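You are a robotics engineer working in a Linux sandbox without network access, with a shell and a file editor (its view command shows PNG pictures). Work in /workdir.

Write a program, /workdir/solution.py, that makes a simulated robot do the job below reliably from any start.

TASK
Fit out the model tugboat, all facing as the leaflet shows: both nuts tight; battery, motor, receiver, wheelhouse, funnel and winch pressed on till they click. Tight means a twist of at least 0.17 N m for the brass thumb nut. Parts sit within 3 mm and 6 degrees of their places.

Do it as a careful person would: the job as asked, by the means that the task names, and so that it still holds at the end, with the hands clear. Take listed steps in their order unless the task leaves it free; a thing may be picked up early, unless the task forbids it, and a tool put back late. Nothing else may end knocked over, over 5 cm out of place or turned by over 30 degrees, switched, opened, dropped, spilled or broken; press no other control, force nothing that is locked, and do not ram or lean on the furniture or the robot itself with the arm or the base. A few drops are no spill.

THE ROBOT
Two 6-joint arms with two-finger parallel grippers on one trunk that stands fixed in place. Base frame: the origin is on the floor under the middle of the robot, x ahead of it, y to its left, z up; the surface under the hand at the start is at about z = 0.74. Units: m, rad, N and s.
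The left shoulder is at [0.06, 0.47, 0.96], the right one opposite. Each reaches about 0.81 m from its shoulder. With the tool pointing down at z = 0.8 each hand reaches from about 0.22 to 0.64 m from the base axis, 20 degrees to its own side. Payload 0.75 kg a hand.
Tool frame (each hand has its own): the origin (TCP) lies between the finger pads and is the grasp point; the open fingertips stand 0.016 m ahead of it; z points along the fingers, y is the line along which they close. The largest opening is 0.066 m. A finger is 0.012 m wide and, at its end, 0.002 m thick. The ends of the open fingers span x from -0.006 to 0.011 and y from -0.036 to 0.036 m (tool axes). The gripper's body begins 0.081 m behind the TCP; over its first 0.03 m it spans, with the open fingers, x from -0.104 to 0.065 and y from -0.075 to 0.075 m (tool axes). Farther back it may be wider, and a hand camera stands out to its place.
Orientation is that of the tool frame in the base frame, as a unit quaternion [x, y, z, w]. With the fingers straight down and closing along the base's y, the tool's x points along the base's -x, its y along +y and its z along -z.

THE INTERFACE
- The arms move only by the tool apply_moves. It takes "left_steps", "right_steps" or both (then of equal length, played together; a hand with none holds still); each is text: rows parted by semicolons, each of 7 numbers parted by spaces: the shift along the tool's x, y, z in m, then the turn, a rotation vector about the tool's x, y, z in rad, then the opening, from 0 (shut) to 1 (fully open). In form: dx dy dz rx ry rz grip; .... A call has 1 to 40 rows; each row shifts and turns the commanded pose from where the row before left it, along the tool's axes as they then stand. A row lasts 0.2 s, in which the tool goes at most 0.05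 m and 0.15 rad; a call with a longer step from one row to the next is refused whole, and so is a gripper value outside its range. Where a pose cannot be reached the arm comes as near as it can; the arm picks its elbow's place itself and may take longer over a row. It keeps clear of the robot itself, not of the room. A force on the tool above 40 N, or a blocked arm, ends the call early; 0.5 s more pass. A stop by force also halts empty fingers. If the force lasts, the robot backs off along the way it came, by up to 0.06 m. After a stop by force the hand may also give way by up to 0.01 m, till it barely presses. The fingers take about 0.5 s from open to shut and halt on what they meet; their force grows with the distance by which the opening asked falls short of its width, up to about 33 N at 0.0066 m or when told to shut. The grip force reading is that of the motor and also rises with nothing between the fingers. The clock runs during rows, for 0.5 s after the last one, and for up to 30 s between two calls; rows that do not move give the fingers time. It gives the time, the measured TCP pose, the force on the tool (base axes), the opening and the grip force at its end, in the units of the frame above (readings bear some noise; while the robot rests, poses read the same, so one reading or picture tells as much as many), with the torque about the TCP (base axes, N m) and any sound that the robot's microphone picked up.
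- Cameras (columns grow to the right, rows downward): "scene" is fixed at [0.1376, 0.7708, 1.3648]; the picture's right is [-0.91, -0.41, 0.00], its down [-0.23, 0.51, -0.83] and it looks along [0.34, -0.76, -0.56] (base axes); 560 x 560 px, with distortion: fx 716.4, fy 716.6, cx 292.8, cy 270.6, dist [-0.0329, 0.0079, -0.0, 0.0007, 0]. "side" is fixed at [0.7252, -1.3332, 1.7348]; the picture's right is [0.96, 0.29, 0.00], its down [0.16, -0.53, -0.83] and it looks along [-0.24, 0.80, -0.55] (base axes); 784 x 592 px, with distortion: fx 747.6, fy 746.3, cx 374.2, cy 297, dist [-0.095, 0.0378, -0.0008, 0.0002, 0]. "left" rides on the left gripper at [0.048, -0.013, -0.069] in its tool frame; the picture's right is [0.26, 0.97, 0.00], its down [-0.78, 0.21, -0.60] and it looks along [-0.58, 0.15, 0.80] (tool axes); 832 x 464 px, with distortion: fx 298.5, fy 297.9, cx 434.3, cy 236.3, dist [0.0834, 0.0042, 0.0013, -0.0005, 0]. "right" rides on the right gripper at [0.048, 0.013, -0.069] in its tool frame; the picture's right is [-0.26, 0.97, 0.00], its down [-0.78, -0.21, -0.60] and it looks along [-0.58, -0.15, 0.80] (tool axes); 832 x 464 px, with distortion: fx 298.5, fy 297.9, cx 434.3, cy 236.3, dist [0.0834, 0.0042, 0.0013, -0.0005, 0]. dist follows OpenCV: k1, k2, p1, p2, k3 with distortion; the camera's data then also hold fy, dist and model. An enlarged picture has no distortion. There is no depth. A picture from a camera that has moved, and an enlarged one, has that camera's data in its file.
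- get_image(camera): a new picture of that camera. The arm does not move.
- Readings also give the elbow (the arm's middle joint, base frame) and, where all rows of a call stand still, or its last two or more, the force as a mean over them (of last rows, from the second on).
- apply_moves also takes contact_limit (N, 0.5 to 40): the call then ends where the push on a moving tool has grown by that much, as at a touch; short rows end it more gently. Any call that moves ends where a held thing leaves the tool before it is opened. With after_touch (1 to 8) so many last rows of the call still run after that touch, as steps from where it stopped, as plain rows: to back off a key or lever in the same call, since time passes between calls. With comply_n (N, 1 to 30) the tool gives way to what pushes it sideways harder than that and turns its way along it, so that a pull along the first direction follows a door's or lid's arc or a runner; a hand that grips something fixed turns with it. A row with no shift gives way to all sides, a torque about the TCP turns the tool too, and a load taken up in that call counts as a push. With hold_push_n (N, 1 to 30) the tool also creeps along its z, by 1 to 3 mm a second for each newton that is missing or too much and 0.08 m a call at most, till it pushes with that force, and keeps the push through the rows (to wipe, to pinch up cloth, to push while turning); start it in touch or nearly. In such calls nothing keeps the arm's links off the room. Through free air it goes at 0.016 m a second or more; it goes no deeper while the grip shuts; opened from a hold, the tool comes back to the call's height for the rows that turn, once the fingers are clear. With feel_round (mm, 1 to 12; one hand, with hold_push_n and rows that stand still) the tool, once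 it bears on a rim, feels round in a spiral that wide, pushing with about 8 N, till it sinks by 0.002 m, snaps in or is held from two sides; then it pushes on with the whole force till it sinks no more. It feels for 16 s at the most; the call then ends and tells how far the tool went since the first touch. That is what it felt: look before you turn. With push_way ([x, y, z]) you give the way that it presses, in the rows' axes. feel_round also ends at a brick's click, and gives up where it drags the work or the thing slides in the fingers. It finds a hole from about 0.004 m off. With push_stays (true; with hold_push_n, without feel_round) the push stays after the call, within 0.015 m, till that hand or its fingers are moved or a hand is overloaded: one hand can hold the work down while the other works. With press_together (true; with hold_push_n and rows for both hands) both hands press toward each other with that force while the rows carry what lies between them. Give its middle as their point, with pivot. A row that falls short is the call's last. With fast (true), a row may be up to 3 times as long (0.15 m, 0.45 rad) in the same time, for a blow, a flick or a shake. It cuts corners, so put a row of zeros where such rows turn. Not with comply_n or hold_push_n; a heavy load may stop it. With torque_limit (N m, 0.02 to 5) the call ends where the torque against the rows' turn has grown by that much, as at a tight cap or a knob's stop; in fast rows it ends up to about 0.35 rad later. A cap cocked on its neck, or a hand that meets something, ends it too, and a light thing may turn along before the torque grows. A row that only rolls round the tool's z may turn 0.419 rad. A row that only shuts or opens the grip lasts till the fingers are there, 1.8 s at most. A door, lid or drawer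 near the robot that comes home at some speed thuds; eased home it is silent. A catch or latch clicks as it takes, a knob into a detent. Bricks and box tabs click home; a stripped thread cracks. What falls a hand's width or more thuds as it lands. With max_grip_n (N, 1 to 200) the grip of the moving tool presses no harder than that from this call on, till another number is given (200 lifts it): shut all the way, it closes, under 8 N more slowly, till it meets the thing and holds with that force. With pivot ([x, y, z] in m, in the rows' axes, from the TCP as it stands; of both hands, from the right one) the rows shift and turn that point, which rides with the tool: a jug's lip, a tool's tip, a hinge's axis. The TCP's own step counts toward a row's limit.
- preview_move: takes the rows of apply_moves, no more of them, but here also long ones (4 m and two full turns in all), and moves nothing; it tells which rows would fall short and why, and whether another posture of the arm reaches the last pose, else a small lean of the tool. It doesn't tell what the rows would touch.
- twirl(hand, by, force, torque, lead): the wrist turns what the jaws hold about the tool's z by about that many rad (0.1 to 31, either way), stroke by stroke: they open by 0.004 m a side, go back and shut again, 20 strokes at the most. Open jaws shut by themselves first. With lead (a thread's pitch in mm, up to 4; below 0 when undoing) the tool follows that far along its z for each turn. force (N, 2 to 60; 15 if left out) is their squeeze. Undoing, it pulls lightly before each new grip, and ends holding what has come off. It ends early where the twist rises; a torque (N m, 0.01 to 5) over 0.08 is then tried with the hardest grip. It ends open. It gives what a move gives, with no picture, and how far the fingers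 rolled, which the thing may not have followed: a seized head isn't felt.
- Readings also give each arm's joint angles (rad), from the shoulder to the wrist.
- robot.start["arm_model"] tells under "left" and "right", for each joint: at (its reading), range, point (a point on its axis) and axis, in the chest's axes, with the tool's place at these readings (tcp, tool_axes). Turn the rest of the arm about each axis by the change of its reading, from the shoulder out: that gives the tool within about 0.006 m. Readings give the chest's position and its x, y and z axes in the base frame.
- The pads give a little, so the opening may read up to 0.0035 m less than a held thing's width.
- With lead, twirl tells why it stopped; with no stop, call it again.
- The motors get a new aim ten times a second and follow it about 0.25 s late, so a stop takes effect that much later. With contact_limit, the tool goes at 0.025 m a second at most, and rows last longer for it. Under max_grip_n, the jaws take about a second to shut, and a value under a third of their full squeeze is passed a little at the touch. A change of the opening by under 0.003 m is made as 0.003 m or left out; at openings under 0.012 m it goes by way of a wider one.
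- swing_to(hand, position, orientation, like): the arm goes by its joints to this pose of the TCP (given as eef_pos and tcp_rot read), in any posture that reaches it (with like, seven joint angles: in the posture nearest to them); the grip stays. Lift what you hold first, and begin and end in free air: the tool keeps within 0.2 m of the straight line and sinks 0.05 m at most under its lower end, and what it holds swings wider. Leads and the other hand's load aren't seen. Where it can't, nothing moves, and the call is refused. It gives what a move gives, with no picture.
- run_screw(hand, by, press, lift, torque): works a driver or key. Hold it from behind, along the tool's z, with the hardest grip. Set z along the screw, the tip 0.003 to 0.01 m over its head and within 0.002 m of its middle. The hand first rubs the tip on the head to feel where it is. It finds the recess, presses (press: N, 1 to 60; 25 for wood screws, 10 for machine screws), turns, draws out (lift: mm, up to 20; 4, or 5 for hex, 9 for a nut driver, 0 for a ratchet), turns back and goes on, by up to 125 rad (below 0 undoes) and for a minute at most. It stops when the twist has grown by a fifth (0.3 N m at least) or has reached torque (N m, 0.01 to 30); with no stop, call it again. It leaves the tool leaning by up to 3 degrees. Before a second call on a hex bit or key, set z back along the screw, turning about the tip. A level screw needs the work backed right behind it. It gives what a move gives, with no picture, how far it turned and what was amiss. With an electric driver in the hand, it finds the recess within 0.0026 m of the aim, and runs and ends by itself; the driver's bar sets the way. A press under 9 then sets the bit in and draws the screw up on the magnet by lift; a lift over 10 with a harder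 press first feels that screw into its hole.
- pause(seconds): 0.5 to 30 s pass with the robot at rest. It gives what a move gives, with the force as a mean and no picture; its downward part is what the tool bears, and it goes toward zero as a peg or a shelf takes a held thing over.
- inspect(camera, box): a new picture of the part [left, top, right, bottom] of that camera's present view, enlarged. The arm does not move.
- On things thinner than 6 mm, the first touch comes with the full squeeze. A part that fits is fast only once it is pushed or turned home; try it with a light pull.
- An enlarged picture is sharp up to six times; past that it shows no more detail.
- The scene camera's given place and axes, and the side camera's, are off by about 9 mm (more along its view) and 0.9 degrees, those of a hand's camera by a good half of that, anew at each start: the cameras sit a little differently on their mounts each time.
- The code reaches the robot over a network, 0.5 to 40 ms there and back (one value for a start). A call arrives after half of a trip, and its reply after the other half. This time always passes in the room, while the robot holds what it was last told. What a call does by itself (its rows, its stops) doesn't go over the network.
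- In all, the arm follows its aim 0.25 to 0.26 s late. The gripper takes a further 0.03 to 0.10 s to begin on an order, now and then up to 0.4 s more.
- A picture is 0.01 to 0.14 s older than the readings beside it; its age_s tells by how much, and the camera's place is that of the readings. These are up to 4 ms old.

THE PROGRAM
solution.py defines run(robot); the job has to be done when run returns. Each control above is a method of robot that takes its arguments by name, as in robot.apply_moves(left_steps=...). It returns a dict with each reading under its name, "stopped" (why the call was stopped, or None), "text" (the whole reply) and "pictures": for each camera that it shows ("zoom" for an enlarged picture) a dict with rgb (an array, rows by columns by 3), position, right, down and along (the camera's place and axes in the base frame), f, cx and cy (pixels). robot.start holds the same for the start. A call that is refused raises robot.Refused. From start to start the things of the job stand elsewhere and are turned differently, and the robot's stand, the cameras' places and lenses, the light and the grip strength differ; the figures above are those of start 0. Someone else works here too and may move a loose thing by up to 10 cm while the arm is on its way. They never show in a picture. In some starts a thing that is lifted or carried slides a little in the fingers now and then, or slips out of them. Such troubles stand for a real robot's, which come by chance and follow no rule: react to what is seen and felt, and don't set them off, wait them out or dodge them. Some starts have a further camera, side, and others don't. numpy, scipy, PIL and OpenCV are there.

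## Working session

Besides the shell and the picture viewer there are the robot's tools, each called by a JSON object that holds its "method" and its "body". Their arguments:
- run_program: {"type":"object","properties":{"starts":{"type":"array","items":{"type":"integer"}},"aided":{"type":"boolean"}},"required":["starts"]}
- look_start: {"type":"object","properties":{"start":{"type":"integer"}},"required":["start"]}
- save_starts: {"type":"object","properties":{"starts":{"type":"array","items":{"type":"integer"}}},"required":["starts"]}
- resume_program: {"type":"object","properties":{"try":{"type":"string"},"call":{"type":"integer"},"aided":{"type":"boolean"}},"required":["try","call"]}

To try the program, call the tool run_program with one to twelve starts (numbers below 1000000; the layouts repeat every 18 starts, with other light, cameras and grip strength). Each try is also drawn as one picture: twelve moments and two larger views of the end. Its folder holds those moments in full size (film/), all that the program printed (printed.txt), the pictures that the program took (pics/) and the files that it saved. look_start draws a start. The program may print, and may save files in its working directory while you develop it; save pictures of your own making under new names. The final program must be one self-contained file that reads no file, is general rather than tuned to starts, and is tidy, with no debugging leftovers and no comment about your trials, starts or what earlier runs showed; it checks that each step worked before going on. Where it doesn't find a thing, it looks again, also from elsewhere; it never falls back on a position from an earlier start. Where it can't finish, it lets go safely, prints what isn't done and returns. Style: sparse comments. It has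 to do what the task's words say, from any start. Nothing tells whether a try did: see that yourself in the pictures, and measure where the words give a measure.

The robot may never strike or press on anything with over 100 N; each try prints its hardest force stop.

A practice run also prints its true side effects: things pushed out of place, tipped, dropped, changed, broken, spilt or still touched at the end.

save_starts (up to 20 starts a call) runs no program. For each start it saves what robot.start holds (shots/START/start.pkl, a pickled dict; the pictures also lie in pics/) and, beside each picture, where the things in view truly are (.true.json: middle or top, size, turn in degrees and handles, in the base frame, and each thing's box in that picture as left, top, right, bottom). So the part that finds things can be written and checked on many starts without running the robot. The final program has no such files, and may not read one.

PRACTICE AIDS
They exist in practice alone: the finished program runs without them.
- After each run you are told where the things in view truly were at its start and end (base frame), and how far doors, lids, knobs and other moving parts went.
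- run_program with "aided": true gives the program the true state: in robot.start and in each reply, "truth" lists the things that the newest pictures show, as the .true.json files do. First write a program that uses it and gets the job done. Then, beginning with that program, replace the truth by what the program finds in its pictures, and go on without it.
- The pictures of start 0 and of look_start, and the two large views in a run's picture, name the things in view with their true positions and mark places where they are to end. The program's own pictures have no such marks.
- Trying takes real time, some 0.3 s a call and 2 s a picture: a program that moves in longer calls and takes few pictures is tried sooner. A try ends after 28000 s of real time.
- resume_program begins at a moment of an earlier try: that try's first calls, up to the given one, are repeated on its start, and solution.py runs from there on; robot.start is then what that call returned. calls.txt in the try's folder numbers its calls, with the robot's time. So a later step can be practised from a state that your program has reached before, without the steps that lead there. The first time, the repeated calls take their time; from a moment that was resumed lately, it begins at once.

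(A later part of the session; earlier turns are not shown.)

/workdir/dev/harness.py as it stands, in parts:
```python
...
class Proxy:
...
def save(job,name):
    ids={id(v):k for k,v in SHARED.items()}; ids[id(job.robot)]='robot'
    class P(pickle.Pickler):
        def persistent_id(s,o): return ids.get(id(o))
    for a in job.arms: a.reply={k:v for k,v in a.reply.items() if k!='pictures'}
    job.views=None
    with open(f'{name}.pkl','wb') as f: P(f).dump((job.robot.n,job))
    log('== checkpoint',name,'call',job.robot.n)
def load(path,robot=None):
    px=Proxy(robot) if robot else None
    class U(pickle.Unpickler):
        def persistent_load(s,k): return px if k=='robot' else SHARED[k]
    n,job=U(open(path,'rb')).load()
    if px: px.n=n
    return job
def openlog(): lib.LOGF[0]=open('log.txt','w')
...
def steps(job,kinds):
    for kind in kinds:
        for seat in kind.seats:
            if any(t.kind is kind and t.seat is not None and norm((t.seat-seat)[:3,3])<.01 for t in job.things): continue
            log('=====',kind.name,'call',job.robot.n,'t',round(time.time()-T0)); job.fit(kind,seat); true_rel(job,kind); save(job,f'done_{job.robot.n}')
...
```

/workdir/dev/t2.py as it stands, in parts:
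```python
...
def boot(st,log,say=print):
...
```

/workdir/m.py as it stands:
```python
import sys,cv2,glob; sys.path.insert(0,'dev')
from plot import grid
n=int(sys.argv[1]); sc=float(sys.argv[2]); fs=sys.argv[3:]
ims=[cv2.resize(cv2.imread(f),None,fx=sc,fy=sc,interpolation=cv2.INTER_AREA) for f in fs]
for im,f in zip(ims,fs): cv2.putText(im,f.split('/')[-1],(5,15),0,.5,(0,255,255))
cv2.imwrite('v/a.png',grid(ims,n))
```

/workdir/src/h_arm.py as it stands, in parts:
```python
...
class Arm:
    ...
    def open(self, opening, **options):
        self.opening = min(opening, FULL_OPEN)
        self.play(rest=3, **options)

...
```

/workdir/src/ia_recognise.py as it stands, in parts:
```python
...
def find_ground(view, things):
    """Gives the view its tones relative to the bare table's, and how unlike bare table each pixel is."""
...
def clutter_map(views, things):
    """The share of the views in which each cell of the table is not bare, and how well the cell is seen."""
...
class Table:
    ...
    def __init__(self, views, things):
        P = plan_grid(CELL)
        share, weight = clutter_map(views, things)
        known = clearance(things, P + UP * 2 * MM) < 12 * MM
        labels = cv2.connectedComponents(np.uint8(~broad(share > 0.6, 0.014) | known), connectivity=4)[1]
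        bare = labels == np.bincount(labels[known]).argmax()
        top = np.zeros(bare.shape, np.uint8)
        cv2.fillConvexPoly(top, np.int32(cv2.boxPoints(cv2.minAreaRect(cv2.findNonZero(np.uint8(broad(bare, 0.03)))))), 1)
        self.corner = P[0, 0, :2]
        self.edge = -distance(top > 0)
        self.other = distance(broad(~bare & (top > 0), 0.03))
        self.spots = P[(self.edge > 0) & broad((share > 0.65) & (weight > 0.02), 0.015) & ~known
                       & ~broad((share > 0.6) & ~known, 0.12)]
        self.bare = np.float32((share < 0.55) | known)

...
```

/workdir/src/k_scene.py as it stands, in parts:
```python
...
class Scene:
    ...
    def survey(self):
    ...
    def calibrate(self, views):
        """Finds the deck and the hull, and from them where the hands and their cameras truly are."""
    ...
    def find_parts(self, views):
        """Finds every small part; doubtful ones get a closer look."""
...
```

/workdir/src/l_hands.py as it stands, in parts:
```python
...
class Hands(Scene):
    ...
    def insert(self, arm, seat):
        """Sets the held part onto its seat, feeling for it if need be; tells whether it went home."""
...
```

```bash
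cd /workdir; cat src/l_hands.py src/m_job.py; cat dev/lib.py dev/harness.py dev/t8.py; cat solution.py
```

```text
# ---------------------------------------------------------------- taking and placing

LYING = spread(2.5, 2.5, 0.5, 0.3, 0.3, 4)
NUDGED = spread(4, 4, 0.7, 0.2, 0.2, 1.5)
GRIPPED = spread(2, 2, 2, 3, 3, 3)
SEATED = spread(1.5, 1.5, 1.5, 2, 2, 2)


class Lost(Trouble):
    def __init__(self, thing):
        super().__init__(f'the {thing.kind.name} is not where it was')
        self.thing = thing


def laid(T):
    return flat((*T[:2, 3], TABLE), yaw_of(T))


class Hands(Scene):
    def move_boat(self, T):
        for thing in self.things:
            if thing.seat is not None:
                thing.T = T @ thing.seat

    def see_boat(self, view, cov=NUDGED):
        self.move_boat(laid(self.hull.T))
        base = self.hull if self.deck.seat is None else self.deck
        found = self.locate(view, base, cov)
        if found.support < 0.4:
            raise Lost(self.hull)
        self.move_boat(camera(view) @ found.T @ inv(base.seat))

    def see_lying(self, view, thing):
        if thing.seat is not None:
            return self.see_boat(view)
        thing.T = laid(thing.T)
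        if thing.kind in SMALL:
            others = [other for other in self.things if other is not thing]
            find_ground(view, self.things)
            spots = thing.T[:3, 3] + level(np.indices((19, 19)).reshape(2, -1).T - 9, 0) * 2 * MM
            score = likeness([thing.model], [view], spots, others)[:, 0]
            spot, yaw = np.unravel_index(score.argmax(), score.shape)
            log('likeness', thing.kind.name, round(score.max(), 2))
            turned = flat(spots[spot], yaw * 2 * np.pi / BEARINGS) @ thing.kind.turns
            turned = turned[np.argmin([abs(gap(thing.T, T)[5]) for T in turned])]
            if score.max() < 0.25:
                raise Lost(thing)
            thing.T = flat(spots[spot], yaw_of(thing.T if thing.kind.round else turned))
        found = self.locate(view, thing, LYING if thing.kind in SMALL else NUDGED)
        if found.support < 0.3:
            raise Lost(thing)
        thing.T = camera(view) @ found.T

    def see_held(self, view, cov=GRIPPED):
        """Measures how the held part sits in the fingers."""
        arm, thing = view.arm, view.arm.held
        mount = arm.calibration.mount
        found = settle(thing.model, [view], inv(mount) @ arm.grip, cov, self.in_sight(view, thing))
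        log('held', thing.kind.name, round(found.support, 2), found.count, fm(gap(arm.grip, mount @ found.T)), arm.width)
        arm.grip = mount @ found.T
        thing.T = arm.T @ arm.grip

    def approach(self, arm, thing, grasp):
        """Hovers over a thing; False if it turns out to lie otherwise than was planned for."""
        self.use(arm)
        planned = thing.T
        arm.opening = min(grasp.opening + 16 * MM, FULL_OPEN)
        arm.travel(raised(planned @ grasp.T, thing.kind.height - grasp.tip + 25 * MM))
        view = arm.picture()
        self.see_lying(view, thing)
        show(self, view, 'lying', [thing])
        off = gap(planned, thing.T)
        return norm(off[:2]) < 9 * MM and abs(off[5]) < 14 * DEG

    def take(self, arm, thing, grasp, planner):
        T = flat(thing.T[:3, 3], yaw_of(thing.T))
        goal, wide = T @ grasp.T, min(grasp.opening + 8 * MM, FULL_OPEN)
        arm.opening = wide if planner.room(goal[None], wide)[0] > 3 * MM else grasp.opening
        arm.lower(goal, grasp.point, 1.8 * MM, thing.kind.height - grasp.tip)
        arm.open(0)
        log('shut', arm.width, grasp.width, fm(gap(goal, arm.T)))
        if abs(arm.width + MM - grasp.width) > 3 * MM:
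            arm.open(grasp.opening)
            arm.rise(0.05)
            raise Trouble(f'the fingers missed the {thing.kind.name}')
        arm.grip = inv(arm.T) @ T @ flat(grasp.contact, grasp.skew) @ flat(-grasp.contact)
        arm.grip[1, 3] -= apply(arm.grip, grasp.contact)[1]
        arm.held, arm.grasp = thing, grasp

    def check_hold(self, arm):
        if arm.width < arm.grasp.width - 5 * MM:
            thing, arm.held = arm.held, None
            raise Lost(thing)
        arm.held.T = arm.T @ arm.grip

    def lift(self, arm):
        arm.rise(0.05)
        self.check_hold(arm)
        view = arm.picture()
        self.see_held(view)
        show(self, view, 'held', [arm.held])

    def carry(self, arm, T):
        arm.travel(T @ inv(arm.grip))
        self.check_hold(arm)

    def let_go(self, arm):
        arm.held.T, arm.held = arm.T @ arm.grip, None
        arm.open(arm.grasp.width + 2 * GAP)
        arm.rise(0.05)

    def set_down(self, arm, T):
        self.carry(arm, raised(T, 0.025))
        arm.lower(raised(T, 2 * MM) @ inv(arm.grip), arm.grip, 3 * MM)
        arm.push(2, rest=4)
        log('set', fm(gap(T, arm.T @ arm.grip)), arm.force)
        self.let_go(arm)

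    def drag(self, arm, way):
        """Slides the held boat over the table."""
        start = arm.T
        arm.play([arm.unstick()], rest=0)
        for share in np.minimum(np.arange(1, norm(way) / 0.025 + 3) * 0.025 / norm(way), 1):
            left = (shift(*way * share) @ start - arm.T)[:3, 3] * [1, 1, 0.5]
            log('   drag', np.round(left / MM, 1), arm.force)
            if norm(left) > 4 * MM and not arm.play(line(arm.aim, shift(*left) @ arm.aim, 0.006)):
                break
        self.move_boat(laid(arm.T @ arm.grip @ inv(arm.held.seat)))

    def hover(self, arm, seat):
        """Carries the held part to just over its seat, and measures both."""
        kind = arm.held.kind
        heights = [kind.depth + 14 * MM]
        if seat[2, 3] < RIM_Z * MM:
            heights.insert(0, (STUD_TOP + 10) * MM - seat[2, 3])
        for height in heights:
            if height is heights[0]:
                self.carry(arm, raised(self.hull.T @ seat, height))
            else:
                arm.descend(raised(self.hull.T @ seat, height) @ inv(arm.grip))
                self.check_hold(arm)
            view = arm.picture()
            self.see_held(view)
            if kind is not DECK:
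                self.see_boat(view)
            show(self, view, 'hover', [arm.held, self.hull if self.deck.seat is None else self.deck])

    def insert(self, arm, seat):
        """Sets the held part onto its seat, feeling for it if need be; tells whether it went home."""
        kind, goal = arm.held.kind, self.hull.T @ seat

        def height():
            log('at', fm(gap(goal, arm.T @ arm.grip)), arm.force)
            return gap(goal, arm.T @ arm.grip)[2]

        arm.lower(raised(goal, kind.depth + 2 * MM) @ inv(arm.grip), arm.grip, 1.0 * MM)
        height()
        snapped = arm.push(3, rest=5)
        if height() > kind.depth - 1.6 * MM:
            snapped |= arm.push(5, feel_round=4)
        if height() > kind.depth - 1.6 * MM:
            return False
        for force in (14, 22, 27, 30) if kind.clicks else (6,):
            if not snapped:
                snapped = arm.push(force, rest=6)
                height()
        return snapped or not kind.clicks

    def inspect_seat(self, arm, thing, seat):
        """How far the part lies from its seat, in mm and degrees."""
        view = arm.picture()
        if thing.kind is not DECK:
            self.see_boat(view)
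        thing.T = self.hull.T @ seat
        found = self.locate(view, thing, SEATED)
        thing.T = camera(view) @ found.T
        show(self, view, 'seated', [thing, self.hull])
        off = gap(self.hull.T @ seat, thing.T)
        return found.support > 0.25 and norm(off[:3]) < 3 * MM and norm(off[3:]) < 6 * DEG


# ---------------------------------------------------------------- the job

NEAR = 0.372
ALL_SEATS = np.array([raised(seat, kind.height / 2) for kind in KINDS for seat in kind.seats])


class Job(Hands):
    def planner(self, thing):
        return Planner(self.arms, self.table, thing, self.things)

    def ease(self, T):
        """By how much the hardest seat of a hull at T is within reach from straight above."""
        tools = np.array([upright(p) for p in (T @ ALL_SEATS)[:, :3, 3]])
        return np.max([arm.chain.slack(raised(tools, 0.05)) for arm in self.arms], 0).min()

    def free_way(self, *ignored):
        """How the hull can be drawn toward the robot."""
        planner = self.planner(self.hull)
        planner.others = [other for other in planner.others if other not in ignored]
        steps = np.arange(0, max(self.hull.T[0, 3] - NEAR, 0) + MM, 4 * MM)
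        spare = planner.spare(np.array([shift(-d, 0, 0) @ laid(self.hull.T) for d in steps]))
        free = np.logical_and.accumulate(spare >= min(9 * MM, spare[0] - MM))
        return np.array([-steps[free].max(), 0, 0])

    def clear_deck(self):
        """Lays the loose deck along the table's edge."""
        planner, T = self.planner(self.deck), laid(self.deck.T)
        square = yaw_of(T) + wrap(2 * (yaw_of(self.hull.T) - yaw_of(T))) / 2
        poses = np.array([flat((x, T[1, 3] + y, TABLE), yaw) for x in np.arange(0.243, T[0, 3], 0.005)
                          for y in np.arange(-0.06, 0.061, 0.02) for yaw in (yaw_of(T), square)]).reshape(-1, 4, 4)
        poses = poses[planner.spare(poses) > 5 * MM] if len(poses) else poses
        front = np.array([apply(S, DECK.model.points)[:, 0].max() for S in (T, *poses)])
        if front.min() < front[0] - 0.01:
            arm, grasp, place = planner.to_table(poses, 150 * front[1:] + 10 * np.abs(poses[:, 1, 3] - T[1, 3]))
            if self.approach(arm, self.deck, grasp):
                self.take(arm, self.deck, grasp, planner)
                self.lift(arm)
                self.set_down(arm, place)
                self.see_lying(arm.picture(), self.deck)

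    def make_room(self):
        """Draws the hull into easy reach, as far as the other things let it."""
        way = self.free_way()
        if self.deck.seat is None and self.ease(shift(*way) @ self.hull.T) < 0.012 and self.free_way(self.deck)[0] < way[0] - 0.012:
            self.clear_deck()
            way = self.free_way()
        if norm(way) > (0.03 if self.ease(self.hull.T) > 0.012 else 0.01):
            log('room', np.round(way, 3), round(self.ease(self.hull.T), 3), round(self.ease(shift(*way) @ self.hull.T), 3))
            handle = self.hull if self.deck.seat is None else self.deck
            planner = self.planner(handle)
            arm, grasp, _ = planner.to_table((shift(*way) @ handle.T)[None], np.zeros(1))
            if self.approach(arm, handle, grasp):
                self.take(arm, handle, grasp, planner)
                self.drag(arm, way)
                self.let_go(arm)
                self.see_boat(arm.picture(), NUDGED * 4)

    def choose(self, kind, seat):
        """Of the loose parts of a kind, the one that lies most toward this seat's end or side."""
        loose = [thing for thing in self.things if thing.kind is kind and thing.seat is None]
        toward = self.hull.T[:3, :3] @ (seat - np.mean(kind.seats, 0))[:3, 3]
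        return max(loose, key=lambda thing: thing.T[:3, 3] @ toward)

    def advance(self, thing, seat):
        """Takes a part one move nearer to its seat."""
        planner = self.planner(thing)
        arm, grasp = planner.toward(laid(self.hull.T) @ seat)
        if thing.kind is DECK:
            self.use(arm)
            arm.opening = FULL_OPEN
            arm.travel(raised(self.hull.T @ seat @ grasp.T, 0.04))
            self.see_boat(arm.picture())
        if not self.approach(arm, thing, grasp):
            return
        home = laid(thing.T)
        self.take(arm, thing, grasp, planner)
        self.lift(arm)
        place, final = planner.next_place(arm, grasp, self.hull.T @ seat)
        if not final:
            return self.set_down(arm, home if place is None else place)
        seat = seat @ place
        for _ in range(3):
            self.hover(arm, seat)
            checkpoint(self, 'over', thing, seat, arm)
            if self.insert(arm, seat):
                break
            arm.rise(0.04)
        self.let_go(arm)
        if self.inspect_seat(arm, thing, seat):
            thing.seat = seat
            self.move_boat(self.hull.T)

    def fit(self, kind, seat):
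        for _ in range(6):
            self.make_room()
            thing = self.choose(kind, seat)
            self.advance(thing, seat)
            if thing.seat is not None:
                return
        raise Trouble(f'the {kind.name} is not fitted')
import os; os.environ.setdefault("OPENBLAS_NUM_THREADS","1")
import glob,pickle,sys,time
for _f in sorted(glob.glob('/workdir/src/[a-y]*_*.py')): exec(compile(open(_f).read(),_f,'exec'),globals())
from plot import panel,grid
def overlay(view,items,others=(),pitch=3,sc=1):
    im=cv2.resize(view.rgb[:,:,::-1].copy(),None,fx=sc,fy=sc,interpolation=cv2.INTER_CUBIC)
    for k,(m,T) in enumerate(items):
        if not len(m.ends): continue
        o=Outline(m,view,T,list(others)+[x for j,x in enumerate(items) if j!=k],pitch=pitch)
        for u in (o.place(T)[0]+0.5)*sc-0.5:
            cv2.circle(im,(int(u[0]*16),int(u[1]*16)),8,[(0,255,0),(255,0,255),(0,255,255),(255,255,0)][k%4],-1,cv2.LINE_AA,4)
    return im
def lab(im,t):
    cv2.putText(im,str(t),(5,15),0,0.5,(0,0,0),3); cv2.putText(im,str(t),(5,15),0,0.5,(0,255,255)); return im
def fm(d): return np.round(np.asarray(d)/[MM,MM,MM,DEG,DEG,DEG],2)
np.set_printoptions(suppress=True,linewidth=200)
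def readT(r,h): return pose(Rotation.from_quat(r[h+'_tcp_rot']).as_matrix(),r[h+'_eef_pos'])
def param_fit(build,p0,shots,sig=None,reaches=(6,4,3,3,2,2),cov=None,fixed=(),quiet=False):
    """shots: dicts with views, T (model in camera), optional args, prior, cov, others."""
    p=dict(p0); keys=[k for k in p if k not in fixed]; sig=sig or {}
    def pts(p,a):
        b=build(p,*a); return np.vstack([*(x for x,_ in b[0]),*b[1]])*MM
    for it,reach in enumerate(reaches):
        cache={}; data=[]
        for si,s in enumerate(shots):
            for v,a in zip(s['views'],s.get('args',[()]*99)):
                if a not in cache:
                    V=pts(p,a); cache[a]=Model(*build(p,*a)),np.stack([(pts({**p,k:p[k]+0.01},a)-V)/0.01 for k in keys],-1)
                m,dV=cache[a]
                o=Outline(m,v,s['T'],s.get('others',()),pitch=5)
                if len(o.P)<4: continue
                uv,n=o.place(s['T']); g=o.slopes(s['T'],uv,n)
                e=m.ends[o.edge]; dP=dV[e[:,1]]*(1-o.t)[:,None,None]+dV[e[:,0]]*o.t[:,None,None]
                data.append((si,np.c_[np.einsum('na,nak->nk',g,dP),g,np.cross(o.P,g)],*o.measure(uv,n,reach)))
        K=len(keys); N=K+6*len(shots); d=np.zeros(N)
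        for sg in np.geomspace(reach*.7,max(reach*.25,.8),5):
            A=np.zeros((N,N)); b=np.zeros(N); sup=[]
            for si,J,of,st in data:
                ix=np.r_[:K,K+6*si:K+6*si+6]; r,w=associate(of,st,J@d[ix],sg); sup.append(w.mean()); shots[si]['support']=w.mean(); w=w/(8*sg*sg)
                A[np.ix_(ix,ix)]+=(J.T*w)@J; b[ix]+=(J.T*w)@r
            for i,k in enumerate(keys):
                A[i,i]+=1/sig.get(k,1.5)**2; b[i]-=(p[k]+d[i]-p0[k])/sig.get(k,1.5)**2
            for si,s in enumerate(shots):
                ix=np.r_[K+6*si:K+6*si+6]; S=np.linalg.inv(s.get('cov',cov if cov is not None else spread(10,10,10,3,3,3))); A[np.ix_(ix,ix)]+=S
                b[ix]-=S@(d[ix]+(gap(s['prior'],s['T']) if 'prior' in s else 0))
            d+=np.linalg.solve(A,b)
        for i,k in enumerate(keys): p[k]+=d[i]
        for si,s in enumerate(shots): s['T']=nudge(s['T'],d[K+6*si:K+6*si+6])
    sd=np.sqrt(np.diag(np.linalg.inv(A)))
    if not quiet: print('support %.3f'%np.mean(sup),', '.join('%s=%.2f'%(k,p[k])+('(%.1f)'%sd[i] if sd[i]>.25 else '') for i,k in enumerate(keys)))
    return p
LOGF=[None]
def log(*a):
    t=' '.join(str(x) for x in a)
    if LOGF[0] is None: print(t)
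    else: LOGF[0].write(t+'\n'); LOGF[0].flush()
def show(job,view,name,things=None,sc=1.5):
    if LOGF[0] is None: return
    back=inv(camera(view)); items=[(t.model,back@t.T) for t in (things or job.things) if t.kind.name!='other']
    cv2.imwrite(f'o{job.robot.n:03d}_{name}.jpg',overlay(view,items,own_fingers(view),sc=sc,pitch=4))
CHECK=[lambda *a:None]
def checkpoint(*a): CHECK[0](*a)
from lib import *
import lib,os,json,io
NAMES=dict(bar=BAR,pack=BATTERY,motor=MOTOR,servo=SERVO,receiver=RECEIVER,deck=DECK,nut=NUT,wheelhouse=WHEELHOUSE,funnel=FUNNEL,winch=WINCH,hull=HULL)
SHIFT={'hull':.0044,'deck':.0044,'motor':-.006}
def truth_things(k):
    out={}
    for f in glob.glob(f'/workdir/shots/{k%18}/pics/*.true.json'):
        for t in json.load(open(f))['things']: out[(t['name'],*t['centre'])]=t
    L=[]
    for t in out.values():
        n=t['name'].split()[-1]; T=flat((*t['centre'][:2],.74),t['yaw']*DEG)
        if 'crown' in t['name'] or n not in NAMES:
            s=np.array(t['size'])*500; L.append(Thing(Kind('other',Model(paint(WOOD,box(-s[0],s[0],-s[1],s[1],0,2*s[2]))),[],0,[]),T)); continue
        L.append(Thing(NAMES[n],T@shift(SHIFT.get(n,0),0,0)))
    return L
def start_no(): return int(os.path.basename(os.getcwd()).split('start')[1].split('_')[0])
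class Proxy:
    def __init__(s,robot,n=0): s.robot,s.n,s.start,s.Refused,s.rec=robot,n,robot.start,robot.Refused,[]
    def __getattr__(s,name):
        f=getattr(s.robot,name)
        def call(**k):
            s.n+=1; r=f(**k)
            extra=[l for l in r.get('text','').split('\n') if not l.startswith(('left','right','chest','clock','truth'))] if name not in('get_image','inspect') else []
            if r.get('stopped') or extra: log(f'  #{s.n}',name,{a:b for a,b in k.items() if 'steps' not in a and a not in('position','orientation','push_way')},'|',' '.join(extra)[:400])
            if name=='get_image' and 'truth' in r: s.truth=r['truth']
            return r
        return call
SHARED={f'{k.name}':k for k in NAMES.values()}; SHARED.update({f'm{k.name}':k.model for k in NAMES.values()})
def save(job,name):
    ids={id(v):k for k,v in SHARED.items()}; ids[id(job.robot)]='robot'
    class P(pickle.Pickler):
        def persistent_id(s,o): return ids.get(id(o))
    for a in job.arms: a.reply={k:v for k,v in a.reply.items() if k!='pictures'}
    job.views=None
    with open(f'{name}.pkl','wb') as f: P(f).dump((job.robot.n,job))
    log('== checkpoint',name,'call',job.robot.n)
def load(path,robot=None):
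    px=Proxy(robot) if robot else None
    class U(pickle.Unpickler):
        def persistent_load(s,k): return px if k=='robot' else SHARED[k]
    n,job=U(open(path,'rb')).load()
    if px: px.n=n
    return job
def openlog(): lib.LOGF[0]=open('log.txt','w')
def aid(job,k):
    L=truth_things(k); H=[t for t in L if t.kind is HULL][0]; off=shift(*(job.hull.T[:3,3]-H.T[:3,3]))
    for t in L:
        if t.kind not in(HULL,DECK): t.T=off@t.T; job.things.append(t)
def _vget(s): return {k:v for k,v in s.__dict__.items() if k not in('blurs','fields','tone','relative','clutter')}
View.__getstate__=_vget
def _cp(job,name,thing,seat,arm):
    job.now=(thing,seat,arm); save(job,f'{name}_{job.robot.n}')
lib.CHECK[0]=_cp
def true_rel(job,kind):
    L=getattr(job.robot,'truth',[]); L=L['things'] if isinstance(L,dict) else L
    H=[t for t in L if t['name'].endswith('hull')]
    if not H: return
    H=flat((*H[0]['centre'][:2],.74),H[0]['yaw']*DEG)@shift(.0044,0,0)
    for t in L:
        n=t['name'].split()[-1]
        if NAMES.get(n) is kind and 'crown' not in t['name']:
            T=inv(H)@flat((*t['centre'][:2],t['foot_top_z'][0]),t['yaw']*DEG)@shift(SHIFT.get(n,0),0,0); s=min(kind.seats,key=lambda s:norm((s-T)[:3,3]))
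            if norm((s-T)[:3,3])<.05: log('TRUE',kind.name,fm(gap(s,T))[[0,1,2,5]],'tilt',t['tilt'])
def steps(job,kinds):
    for kind in kinds:
        for seat in kind.seats:
            if any(t.kind is kind and t.seat is not None and norm((t.seat-seat)[:3,3])<.01 for t in job.things): continue
            log('=====',kind.name,'call',job.robot.n,'t',round(time.time()-T0)); job.fit(kind,seat); true_rel(job,kind); save(job,f'done_{job.robot.n}')
T0=time.time()
from harness import *
# offline walk through the plans
for k in map(int,sys.argv[1:]):
    job=load(f'v/found{k}.pkl'); job.__class__=Job; job.hull.seat=np.eye(4); out=[]; import lib; lib.log=lambda *a:out.append(a) if a[0] in('plan','room') else 0; t0=time.time()
    class A: pass
    def take(arm,thing,grasp,pl): arm.held=thing; arm.grasp=grasp; arm.grip=inv(grasp.T)@flat(grasp.contact,grasp.skew)@flat(-grasp.contact)
    def set_down(arm,T): arm.held.T=T; out.append(('>',np.round(T[:2,3],2)))
    job.approach=lambda *a:True; job.take=take; job.set_down=set_down; job.insert=job.inspect_seat=lambda *a:True
    job.lift=job.hover=job.let_go=job.see_boat=job.see_lying=job.use=lambda *a:0; job.drag=lambda arm,way:job.move_boat(shift(*way)@job.hull.T); lib.CHECK[0]=lambda *a:0
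    for a in job.arms: a.picture=a.travel=lambda *a:0
    try:
        for kind in KINDS:
            for seat in kind.seats: job.fit(kind,seat)
    except Trouble as e: out.append(('FAIL',e))
    print(k,round(time.time()-t0),' '.join('%s%s%d%s'%(o[1][:3],o[2][0].upper(),abs(o[6]),('/%d'%o[8] if o[8] else '')+('(%.0f)'%o[10] if o[10]>4 else '')) if o[0]=='plan' else 'ROOM%d,%d'%(o[1][0]*1e3,o[3]*1e3) if o[0]=='room' else '>' if o[0]=='>' else str(o) for o in out),flush=True)
    if out[-1][0]=='FAIL' or os.environ.get('DRAW'):
        t=job.choose(kind,seat) if out[-1][0]=='FAIL' else job.deck; pl=job.planner(t); S=job.hull.T@seat; st=pl.stands(S[:3,3])
        print('  at',np.round(t.T[:2,3],3),'seat',np.round(S[:2,3],3),'pick',pl.picks().min((1,2,3)),'put',[pl.judge_seat(a,grasps(kind,0),S).min() for a in job.arms],len(st))
        P=plan_grid(CELL); im=np.zeros((*P.shape[:2],3),np.uint8)+200; im[job.table.edge<0]=0; im[job.table.other<0]=(0,0,255); im[clearance(job.things,P+UP*.002)<0]=(0,120,0)
        for p in st[:,0,:2,3]: q=(p-job.table.corner)/CELL; cv2.circle(im,(int(q[1]),int(q[0])),2,(255,0,0),-1)
        cv2.imwrite(f'v/m{k}.png',im[::-1,::-1])
import sys; sys.path.insert(0,'/workdir/dev')
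from harness import *
def run(robot):
    openlog(); t0=time.time(); job=Hands(Proxy(robot)); job.views=job.survey(); job.calibrate(job.views)
    for v in job.views: find_ground(v,job.things)
    job.look_round_hull(job.views)
    log('time',time.time()-t0); save(job,'boot')
```

```bash
cd /workdir; cat dev/d5.py dev/d6.py; ls v/found*.pkl; python3 - <<'E'
import json,glob
out={}
for f in glob.glob('/workdir/shots/4/pics/*.true.json'):
    for t in json.load(open(f))['things']: out[(t['name'],*t['centre'])]=t
for t in out.values(): print(t['name'],t['centre'],t['size'],t['yaw'])
E
```

```text
from harness import *
job=load('runs/018_start2/boot.pkl')
ring = apply(job.hull.T, level(inset(OUTLINE, -45)[::2], 5) * MM)
print(np.round(sum(worth(view, ring, job.things)[1] for view in job.views),1))
class Stop(Exception): pass
for a in job.arms: a.travel=lambda T,a=a:print(a.side,np.round(T[:3,3],3),np.round((T@a.calibration.mount)[:3,3],3),np.round(T[:3,2],2)); a.picture=lambda:job.views[0]
for p in ring[::2]: print(np.round(p,3),end=' '); job.busy=None; job.use=lambda a:0; job.look_at(p,job.views)
from harness import *
import lib
for d in sys.argv[1:]:
    k=int(d.split('start')[1]); job=load(f'runs/{d}/boot.pkl'); t0=time.time(); job.views=job.views[:20]; job.__class__=Hands
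    job.look_behind_hull=lambda v:0; job.doubtful=lambda *a:[]; print(k,end=' '); job.find_parts(job.views)
    del job.look_behind_hull,job.doubtful
    L=truth_things(k); bad=[]
    for t in L:
        if t.kind in SMALL:
            e=[min(norm(gap(t.T@r,u.T)/[.012,.012,1,1,1,.25]) for r in t.kind.turns) for u in job.things if u.kind is t.kind]
            if min(e+[9])>1: bad.append((t.kind.name,round(min(e+[9]),1)))
    print('   bad',bad,round(time.time()-t0),flush=True)
    job.views=None; job.robot=Proxy.__new__(Proxy); job.robot.n=0
    for a in job.arms: a.robot=None
    lib.LOGF[0]=open('/dev/null','w'); save(job,f'v/found{k}'); lib.LOGF[0]=None
v/found0.pkl
v/found1.pkl
v/found10.pkl
v/found11.pkl
v/found13.pkl
v/found14.pkl
v/found15.pkl
v/found16.pkl
v/found17.pkl
v/found2.pkl
v/found3.pkl
v/found4.pkl
v/found5.pkl
v/found6.pkl
v/found7.pkl
v/found8.pkl
v/found9.pkl
open tugboat hull [0.483, 0.145, 0.788] [0.327, 0.119, 0.096] -89.0
green tugboat deck [0.314, 0.12, 0.754] [0.328, 0.113, 0.029] -96.0
blue rudder servo [0.577, -0.004, 0.754] [0.023, 0.02, 0.029] -99.0
ballast bar [0.495, -0.081, 0.748] [0.044, 0.014, 0.016] -131.0
ballast bar [0.59, 0.069, 0.748] [0.044, 0.014, 0.016] -133.0
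yellow battery pack [0.486, 0.38, 0.754] [0.056, 0.03, 0.029] -109.0
drive motor [0.591, 0.203, 0.755] [0.049, 0.026, 0.031] 117.0
red radio receiver [0.422, 0.349, 0.748] [0.022, 0.032, 0.016] 94.0
brass thumb nut [0.306, -0.163, 0.748] [0.025, 0.025, 0.016] -49.0
brass thumb nut [0.592, -0.123, 0.748] [0.025, 0.025, 0.016] 141.0
white wheelhouse [0.299, 0.364, 0.762] [0.043, 0.043, 0.043] -95.0
orange funnel [0.591, -0.066, 0.761] [0.026, 0.026, 0.042] -119.0
towing winch [0.567, -0.245, 0.753] [0.02, 0.028, 0.026] -166.0
capstan drum [0.443, -0.29, 0.778] [0.058, 0.058, 0.076] -90.0
planked capstan base [0.453, -0.45, 0.798] [0.17, 0.17, 0.116] -90.0
```

```bash
cd /workdir; cat > dev/d7.py <<'E'
from harness import *
import lib
for k in map(int,sys.argv[1:]):
    d=[p for p in (f'runs/019_start{k}',f'runs/018_start{k}') if os.path.exists(p+'/boot.pkl')]
    if not d: continue
    job=load(d[0]+'/boot.pkl'); views=job.views; f=load(f'v/found{k}.pkl')
    for v in views: find_ground(v,f.things[:2])
    share,weight=clutter_map(views,f.things); np.savez(f'v/share{k}.npz',share=share,weight=weight); print(k,len(views),flush=True)
E
(cd /workdir; PYTHONPATH=dev nohup python3 dev/d7.py 0 1 2 3 4 5 6 7 8 9 10 11 13 14 15 16 17 > v/d7.txt 2>&1 &)
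cat > solution.py <<'E'
import sys; sys.path.insert(0,'/workdir/dev')
from harness import *
def run(robot):
    openlog(); job=Job(Proxy(robot)); views=job.survey(); job.calibrate(views); job.find_parts(views); save(job,'found')
    steps(job,KINDS[:6])
E
sed -i 's/self.other = distance(broad(~bare & (top > 0), 0.03))/self.other = distance(broad(~bare \& ~known \& (top > 0), 0.03))/' src/ia_recognise.py; grep -n "self.other = " src/ia_recognise.py
```

```text
86:        self.other = distance(broad(~bare & ~known & (top > 0), 0.03))
```

{"method": "run_program", "body": {"starts": [0,1,3], "aided": true}}

```text
start 0: the program crashed; ended at 142 s after 50 calls; force stops 0; side effects: none; picture: runs/020_start0/film.png
truly, at the start (base frame, m): open tugboat hull middle [0.473, 0.038, 0.788], turned -96.0 degrees; green tugboat deck middle [0.31, 0.04, 0.754], turned -94.0 degrees; blue rudder servo middle [0.564, -0.173, 0.754], turned 40.0 degrees; ballast bar middle [0.611, -0.144, 0.748], turned -109.0 degrees; ballast bar middle [0.428, -0.24, 0.748], turned 72.0 degrees; yellow battery pack middle [0.283, 0.266, 0.754], turned 176.0 degrees; drive motor middle [0.604, 0.227, 0.755], turned 147.0 degrees; red radio receiver middle [0.525, 0.272, 0.748], turned 34.0 degrees; brass thumb nut middle [0.47, -0.18, 0.748], turned 79.0 degrees; brass thumb nut middle [0.254, -0.175, 0.748], turned 144.0 degrees; white wheelhouse middle [0.377, 0.324, 0.762], turned -44.0 degrees; orange funnel middle [0.591, -0.271, 0.761], turned 119.0 degrees; towing winch middle [0.536, -0.232, 0.753], turned 12.0 degrees; capstan drum middle [0.443, -0.39, 0.778], turned -90.0 degrees; planked capstan base middle [0.453, -0.55, 0.798], turned -90.0 degrees
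truly, at the end (base frame, m): open tugboat hull middle [0.473, 0.038, 0.788], turned -96.0 degrees; green tugboat deck middle [0.273, 0.075, 0.754], turned -95.0 degrees; blue rudder servo middle [0.564, -0.173, 0.754], turned 40.0 degrees; ballast bar middle [0.611, -0.144, 0.748], turned -109.0 degrees; ballast bar middle [0.428, -0.24, 0.748], turned 72.0 degrees; yellow battery pack middle [0.283, 0.266, 0.754], turned 176.0 degrees; drive motor middle [0.604, 0.227, 0.755], turned 147.0 degrees; red radio receiver middle [0.525, 0.272, 0.748], turned 34.0 degrees; brass thumb nut middle [0.47, -0.18, 0.748], turned 79.0 degrees; brass thumb nut middle [0.254, -0.175, 0.748], turned 144.0 degrees; white wheelhouse middle [0.377, 0.324, 0.762], turned -44.0 degrees; orange funnel middle [0.591, -0.271, 0.761], turned 119.0 degrees; towing winch middle [0.536, -0.232, 0.753], turned 12.0 degrees; brass crown nut middle [0.313, -0.58, 0.748], turned 90.0 degrees; capstan drum middle [0.443, -0.39, 0.778], turned -90.0 degrees; planked capstan base middle [0.453, -0.55, 0.798], turned -90.0 degrees
Traceback (most recent call last):
  File "solution.py", line 5, in run
    steps(job,KINDS[:6])
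    ~~~~~^^^^^^^^^^^^^^^
  File "/workdir/dev/harness.py", line 68, in steps
    log('=====',kind.name,'call',job.robot.n,'t',round(time.time()-T0)); job.fit(kind,seat); true_rel(job,kind); save(job,f'done_{job.robot.n}')
                                                                         ~~~~~~~^^^^^^^^^^^
  File "/workdir/src/m_job.py", line 97, in fit
    self.make_room()
    ~~~~~~~~~~~~~~^^
  File "/workdir/src/m_job.py", line 47, in make_room
    self.clear_deck()
    ~~~~~~~~~~~~~~~^^
  File "/workdir/src/m_job.py", line 37, in clear_deck
    if self.approach(arm, self.deck, grasp):
       ~~~~~~~~~~~~~^^^^^^^^^^^^^^^^^^^^^^^
  File "/workdir/src/l_hands.py", line 72, in approach
    self.see_lying(view, thing)
    ~~~~~~~~~~~~~~^^^^^^^^^^^^^
  File "/workdir/src/l_hands.py", line 53, in see_lying
    raise Lost(thing)
lib.Lost: the deck is not where it was

start 1: the program crashed; ended at 153 s after 57 calls; force stops 0; side effects: none; picture: runs/020_start1/film.png
truly, at the start (base frame, m): open tugboat hull middle [0.462, 0.078, 0.788], turned -91.0 degrees; green tugboat deck middle [0.281, 0.069, 0.754], turned -91.0 degrees; blue rudder servo middle [0.715, -0.284, 0.754], turned -17.0 degrees; ballast bar middle [0.569, 0.021, 0.748], turned 86.0 degrees; ballast bar middle [0.585, -0.119, 0.748], turned -122.0 degrees; yellow battery pack middle [0.33, 0.319, 0.754], turned 71.0 degrees; drive motor middle [0.439, 0.293, 0.755], turned -103.0 degrees; red radio receiver middle [0.611, 0.111, 0.748], turned 9.0 degrees; brass thumb nut middle [0.627, -0.216, 0.748], turned -80.0 degrees; brass thumb nut middle [0.362, -0.268, 0.748], turned -23.0 degrees; white wheelhouse middle [0.572, 0.32, 0.762], turned 18.0 degrees; orange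 funnel middle [0.409, -0.175, 0.761], turned -108.0 degrees; towing winch middle [0.54, -0.221, 0.753], turned 11.0 degrees; capstan drum middle [0.443, -0.39, 0.778], turned -90.0 degrees
truly, at the end (base frame, m): open tugboat hull middle [0.462, 0.078, 0.788], turned -91.0 degrees; green tugboat deck middle [0.281, 0.069, 0.754], turned -91.0 degrees; blue rudder servo middle [0.715, -0.284, 0.754], turned -17.0 degrees; ballast bar middle [0.569, 0.021, 0.748], turned 86.0 degrees; ballast bar middle [0.585, -0.119, 0.748], turned -122.0 degrees; yellow battery pack middle [0.33, 0.319, 0.754], turned 71.0 degrees; drive motor middle [0.439, 0.293, 0.755], turned -103.0 degrees; red radio receiver middle [0.611, 0.111, 0.748], turned 9.0 degrees; brass thumb nut middle [0.627, -0.216, 0.748], turned -80.0 degrees; brass thumb nut middle [0.362, -0.268, 0.748], turned -23.0 degrees; white wheelhouse middle [0.572, 0.32, 0.762], turned 18.0 degrees; orange funnel middle [0.409, -0.175, 0.761], turned -108.0 degrees; towing winch middle [0.54, -0.221, 0.753], turned 11.0 degrees; brass crown nut middle [0.313, -0.58, 0.748], turned 90.0 degrees; capstan drum middle [0.443, -0.39, 0.778], turned -90.0 degrees; planked capstan base middle [0.453, -0.55, 0.798], turned -90.0 degrees
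Traceback (most recent call last):
  File "solution.py", line 5, in run
    steps(job,KINDS[:6])
    ~~~~~^^^^^^^^^^^^^^^
  File "/workdir/dev/harness.py", line 68, in steps
    log('=====',kind.name,'call',job.robot.n,'t',round(time.time()-T0)); job.fit(kind,seat); true_rel(job,kind); save(job,f'done_{job.robot.n}')
                                                                         ~~~~~~~^^^^^^^^^^^
  File "/workdir/src/m_job.py", line 97, in fit
    self.make_room()
    ~~~~~~~~~~~~~~^^
  File "/workdir/src/m_job.py", line 55, in make_room
    self.take(arm, handle, grasp, planner)
    ~~~~~~~~~^^^^^^^^^^^^^^^^^^^^^^^^^^^^^
  File "/workdir/src/l_hands.py", line 87, in take
    raise Trouble(f'the fingers missed the {thing.kind.name}')
lib.Trouble: the fingers missed the hull

start 3: the program crashed; ended at 148 s after 58 calls; force stops 0; side effects: none; picture: runs/020_start3/film.png
truly, at the start (base frame, m): open tugboat hull middle [0.468, 0.161, 0.788], turned -90.0 degrees; green tugboat deck middle [0.299, 0.108, 0.754], turned 85.0 degrees; blue rudder servo middle [0.638, 0.065, 0.754], turned -110.0 degrees; ballast bar middle [0.412, -0.048, 0.748], turned -86.0 degrees; ballast bar middle [0.632, -0.06, 0.748], turned 33.0 degrees; yellow battery pack middle [0.531, 0.362, 0.754], turned 7.0 degrees; drive motor middle [0.569, 0.27, 0.755], turned -96.0 degrees; red radio receiver middle [0.593, 0.02, 0.748], turned -72.0 degrees; brass thumb nut middle [0.527, -0.199, 0.748], turned -48.0 degrees; brass thumb nut middle [0.322, -0.16, 0.748], turned 84.0 degrees; white wheelhouse middle [0.319, 0.332, 0.762], turned -64.0 degrees; orange funnel middle [0.501, -0.112, 0.761], turned 6.0 degrees; towing winch middle [0.459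, -0.038, 0.753], turned 62.0 degrees; capstan drum middle [0.443, -0.29, 0.778], turned -90.0 degrees; planked capstan base middle [0.453, -0.45, 0.798], turned -90.0 degrees; brass crown nut middle [0.313, -0.48, 0.748], turned 90.0 degrees
truly, at the end (base frame, m): open tugboat hull middle [0.468, 0.161, 0.788], turned -90.0 degrees; green tugboat deck middle [0.309, 0.105, 0.754], turned 85.0 degrees; blue rudder servo middle [0.638, 0.065, 0.754], turned -110.0 degrees; ballast bar middle [0.412, -0.048, 0.748], turned -86.0 degrees; ballast bar middle [0.632, -0.06, 0.748], turned 33.0 degrees; yellow battery pack middle [0.531, 0.362, 0.754], turned 7.0 degrees; drive motor middle [0.569, 0.27, 0.755], turned -96.0 degrees; red radio receiver middle [0.593, 0.02, 0.748], turned -72.0 degrees; brass thumb nut middle [0.527, -0.199, 0.748], turned -48.0 degrees; brass thumb nut middle [0.322, -0.16, 0.748], turned 84.0 degrees; white wheelhouse middle [0.319, 0.332, 0.762], turned -64.0 degrees; orange funnel middle [0.501, -0.112, 0.761], turned 6.0 degrees; towing winch middle [0.459, -0.038, 0.753], turned 62.0 degrees; brass crown nut middle [0.313, -0.48, 0.748], turned 90.0 degrees; capstan bar middle [0.348, -0.675, 0.757], turned -88.0 degrees; planked capstan base middle [0.453, -0.45, 0.798], turned -90.0 degrees
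Traceback (most recent call last):
  File "solution.py", line 5, in run
    steps(job,KINDS[:6])
    ~~~~~^^^^^^^^^^^^^^^
  File "/workdir/dev/harness.py", line 68, in steps
    log('=====',kind.name,'call',job.robot.n,'t',round(time.time()-T0)); job.fit(kind,seat); true_rel(job,kind); save(job,f'done_{job.robot.n}')
                                                                         ~~~~~~~^^^^^^^^^^^
  File "/workdir/src/m_job.py", line 97, in fit
    self.make_room()
    ~~~~~~~~~~~~~~^^
  File "/workdir/src/m_job.py", line 47, in make_room
    self.clear_deck()
    ~~~~~~~~~~~~~~~^^
  File "/workdir/src/m_job.py", line 40, in clear_deck
    self.set_down(arm, place)
    ~~~~~~~~~~~~~^^^^^^^^^^^^
  File "/workdir/src/l_hands.py", line 115, in set_down
    self.carry(arm, raised(T, 0.025))
    ~~~~~~~~~~^^^^^^^^^^^^^^^^^^^^^^^
  File "/workdir/src/l_hands.py", line 107, in carry
    self.check_hold(arm)
    ~~~~~~~~~~~~~~~^^^^^
  File "/workdir/src/l_hands.py", line 95, in check_hold
    raise Lost(thing)
lib.Lost: the deck is not where it was
```

```bash
cd /workdir; for k in 0 1 3; do echo "--- $k"; cat runs/020_start$k/log.txt; ls runs/020_start$k | tr '\n' ' '; done
```

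```text
--- 0
found thu77 rec72 bat72 win67 fun60 mot57 ser56 thu53 whe50 bal49 bal46 bat35 fun33 rec29 bat29 bal26 bal26 bat25
== checkpoint found call 47
===== ballast bar call 47 t 218
plan deck left w 44 tilt 0 skew 0 cost 0.0 48.5
locate deck 0.1 679 [ -1.19 -19.3    0.7   -0.11   0.02  -1.4 ]
calls.txt film film.png found.pkl log.txt pics printed.txt solution.py --- 1
found thu78 bat77 rec73 win67 ser66 thu63 fun53 bal49 mot48 whe47 bal40 bat35 win34 rec32 bat31 bat27 rec27 rec26 mot26
== checkpoint found call 46
===== ballast bar call 46 t 210
room [-0.056  0.     0.   ] -0.022 0.014
plan hull left w 5 tilt 0 skew 0 cost 0.0 0.0
locate hull 0.69 800 [ 0.27 -0.83  0.38  0.22 -0.1  -0.07]
   lower [ 1.8  0.6 57.2] [-0.6 -0.5  0. ]
   lower [ 0.4  0.5 25. ] [-0.4 -0.5  0. ]
   lower [-0.3 -0.2 11.2] [-0.3  0.  -0. ]
   lower [-0.4 -0.5  5.4] [-0.3  0.   0. ]
   lower [-0.3 -0.3  2.6] [-0.1  0.1  0.2]
   lower [-0.4  0.5 -0.4] [0.2 0.1 0.3]
shut 0.0084 0.005 [-0.69  1.22  1.48 -0.06 -0.19  0.25]
calls.txt film film.png found.pkl log.txt o049_lying.jpg pics printed.txt solution.py --- 3
found rec76 thu74 bat69 bal64 fun57 win57 thu56 whe55 ser51 bal47 mot47 bal36 bat31 bal30 rec28 bal25
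== checkpoint found call 47
===== ballast bar call 47 t 192
plan deck left w 44 tilt 0 skew 0 cost 0.0 46.9
locate deck 0.81 573 [-0.21  0.62 -0.01 -0.27 -0.18  0.02]
   lower [-0.8  1.3 50.5] [-0.3 -0.1  0.1]
   lower [ 0.8  1.2 21.3] [-0.3 -0.6  0.1]
   lower [ 1.8 -0.9 10. ] [ 0.  -0.1 -0.1]
   lower [ 0.8 -0.2  4.7] [ 0.  -0.1  0. ]
   lower [-0.4 -0.4  1.5] [ 0.  -0.1  0. ]
   lower [-0.5 -0.4 -0. ] [-0. -0.  0.]
shut 0.0432 0.044 [ 0.42  0.53  0.24 -0.03 -0.03  0.01]
held deck 0.69 660 [ 0.31 -0.05 -0.01 -0.32 -0.01  0.15] 0.0432
  #58 apply_moves {} | stopped in row 4 (left hand): the held thing left the tool; the commanded pose is now the measured one
calls.txt film film.png found.pkl log.txt o049_lying.jpg o057_held.jpg pics printed.txt solution.py 
```

View /workdir/runs/020_start1/film.png

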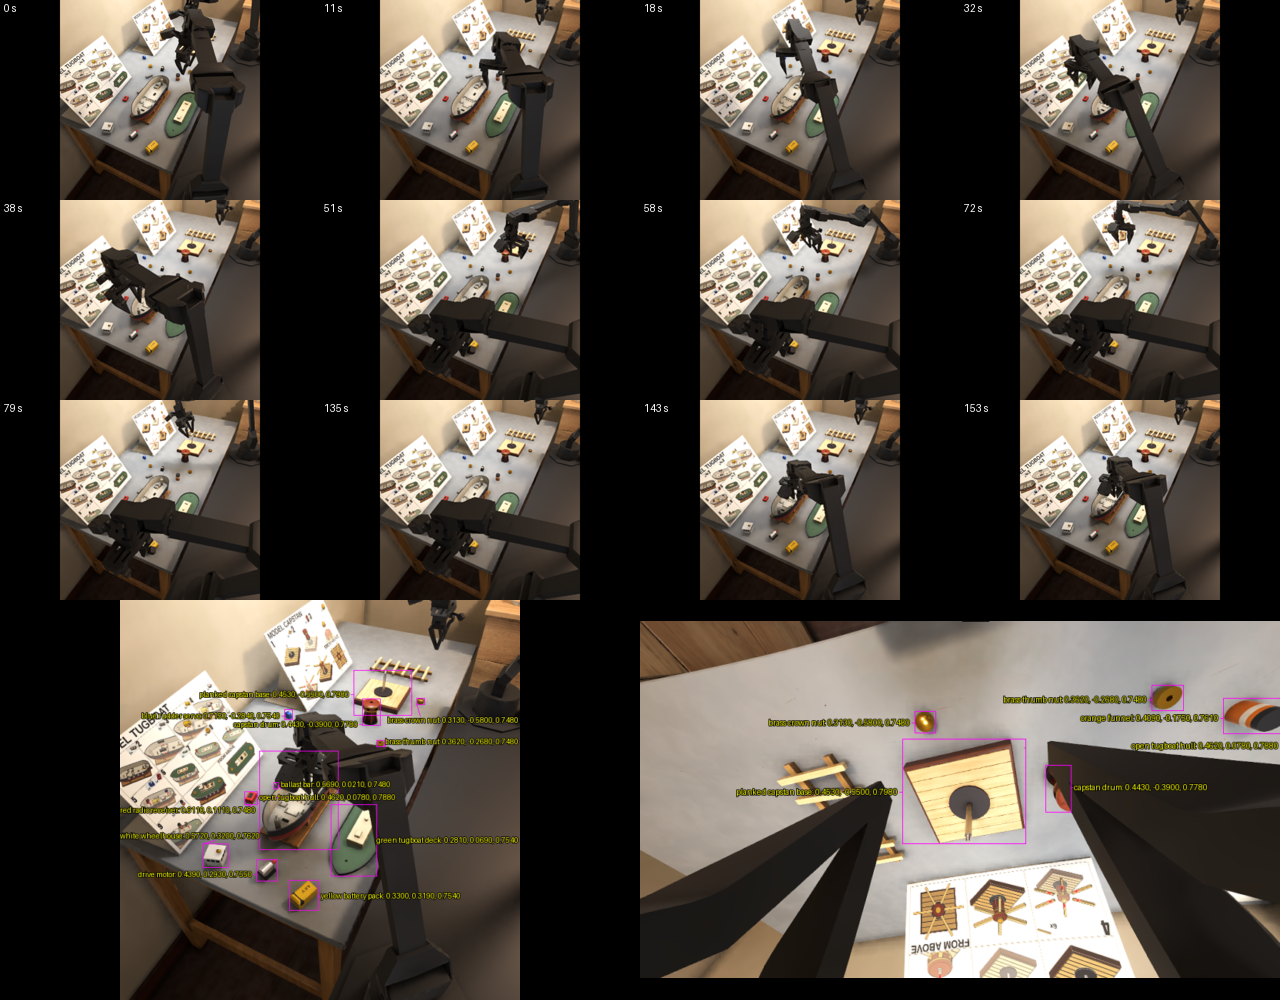

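```bash
cd /workdir; tail -5 runs/020_start3/calls.txt | cut -c1-400; grep -h "shut" runs/01[0-7]*/log.txt | sort | uniq | head -30; cat v/d7.txt | tr '\n' ' '
```

```text
54 142.8 s apply_moves
55 144.1 s apply_moves
56 146.2 s apply_moves
57 146.2 s get_image
58 148.1 s apply_moves
shut 0.0041 0.005 [ 0.27 -0.12  0.7  -0.07 -0.34  0.3 ]
shut 0.0108 32.6 0.012 [-0.46  0.99  1.62 -0.23 -0.21  0.32]
shut 0.0108 32.9 0.012 [-2.12 -0.14  2.27  0.08 -0.17 -0.45]
shut 0.025 32.8 0.026000000000000002 [ 0.57  0.62  0.39 -0.12  0.48  0.19]
shut 0.0312 32.5 0.032 [ 0.96 -0.9   1.97  0.07  0.12  0.04]
shut 0.0312 33.1 0.032 [-0.13  0.02 -0.42  0.03 -0.1   0.02]
shut 0.0432 0.044 [-0.62 -0.38 -0.53  0.   -0.14 -0.05]
Traceback (most recent call last):   File "/workdir/dev/d7.py", line 1, in <module>     from harness import *   File "/workdir/dev/harness.py", line 1, in <module>     from lib import *   File "/workdir/dev/lib.py", line 3, in <module>     for _f in sorted(glob.glob('/workdir/src/[a-y]*_*.py')): exec(compile(open(_f).read(),_f,'exec'),globals())                                                              ~~~~^^^^^^^^^^^^^^^^^^^^^^^^^^^^^^^^^^^^^^^^^^^^^^   File "/workdir/src/a_math.py", line 5, in <module>     import cv2 ModuleNotFoundError: No module named 'cv2' 
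```

```bash
cd /workdir; (nohup python3 dev/d7.py 0 1 2 3 4 5 6 7 8 9 10 11 13 14 15 16 17 > v/d7.txt 2>&1 &) ; ls runs/020_start1/film runs/020_start1/pics | tr '\n' ' '; python3 m.py 2 0.6 runs/020_start1/o049_lying.jpg runs/020_start3/o057_held.jpg; python3 - <<'E'
import cv2,glob
a=cv2.imread('/workdir/v/a.png'); b=cv2.imread(sorted(glob.glob('/workdir/runs/020_start1/film/*'))[-3]); print(a.shape,b.shape)
E
```

```text
runs/020_start1/film: 00_0s.png 01_11s.png 02_18s.png 03_32s.png 04_38s.png 05_51s.png 06_58s.png 07_72s.png 08_79s.png 09_135s.png 10_143s.png 11_153s.png  runs/020_start1/pics: 000_left.json 000_left.png 000_right.json 000_right.png 000_scene.json 000_scene.png 000_side.json 000_side.png 006_left.json 006_left.png 009_left.json 009_left.png 011_left.json 011_left.png 014_left.json 014_left.png 016_left.json 016_left.png 019_left.json 019_left.png 022_left.json 022_left.png 024_left.json 024_left.png 027_left.json 027_left.png 029_left.json 029_left.png 033_right.json 033_right.png 036_right.json 036_right.png 038_right.json 038_right.png 041_right.json 041_right.png 043_right.json 043_right.png 046_right.json 046_right.png 049_right.json 049_right.png 051_right.json 051_right.png 054_right.json 054_right.png 056_right.json 056_right.png 059_right.json 059_right.png 063_left.json 063_left.png (418, 1498, 3) (400, 640, 3)
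```

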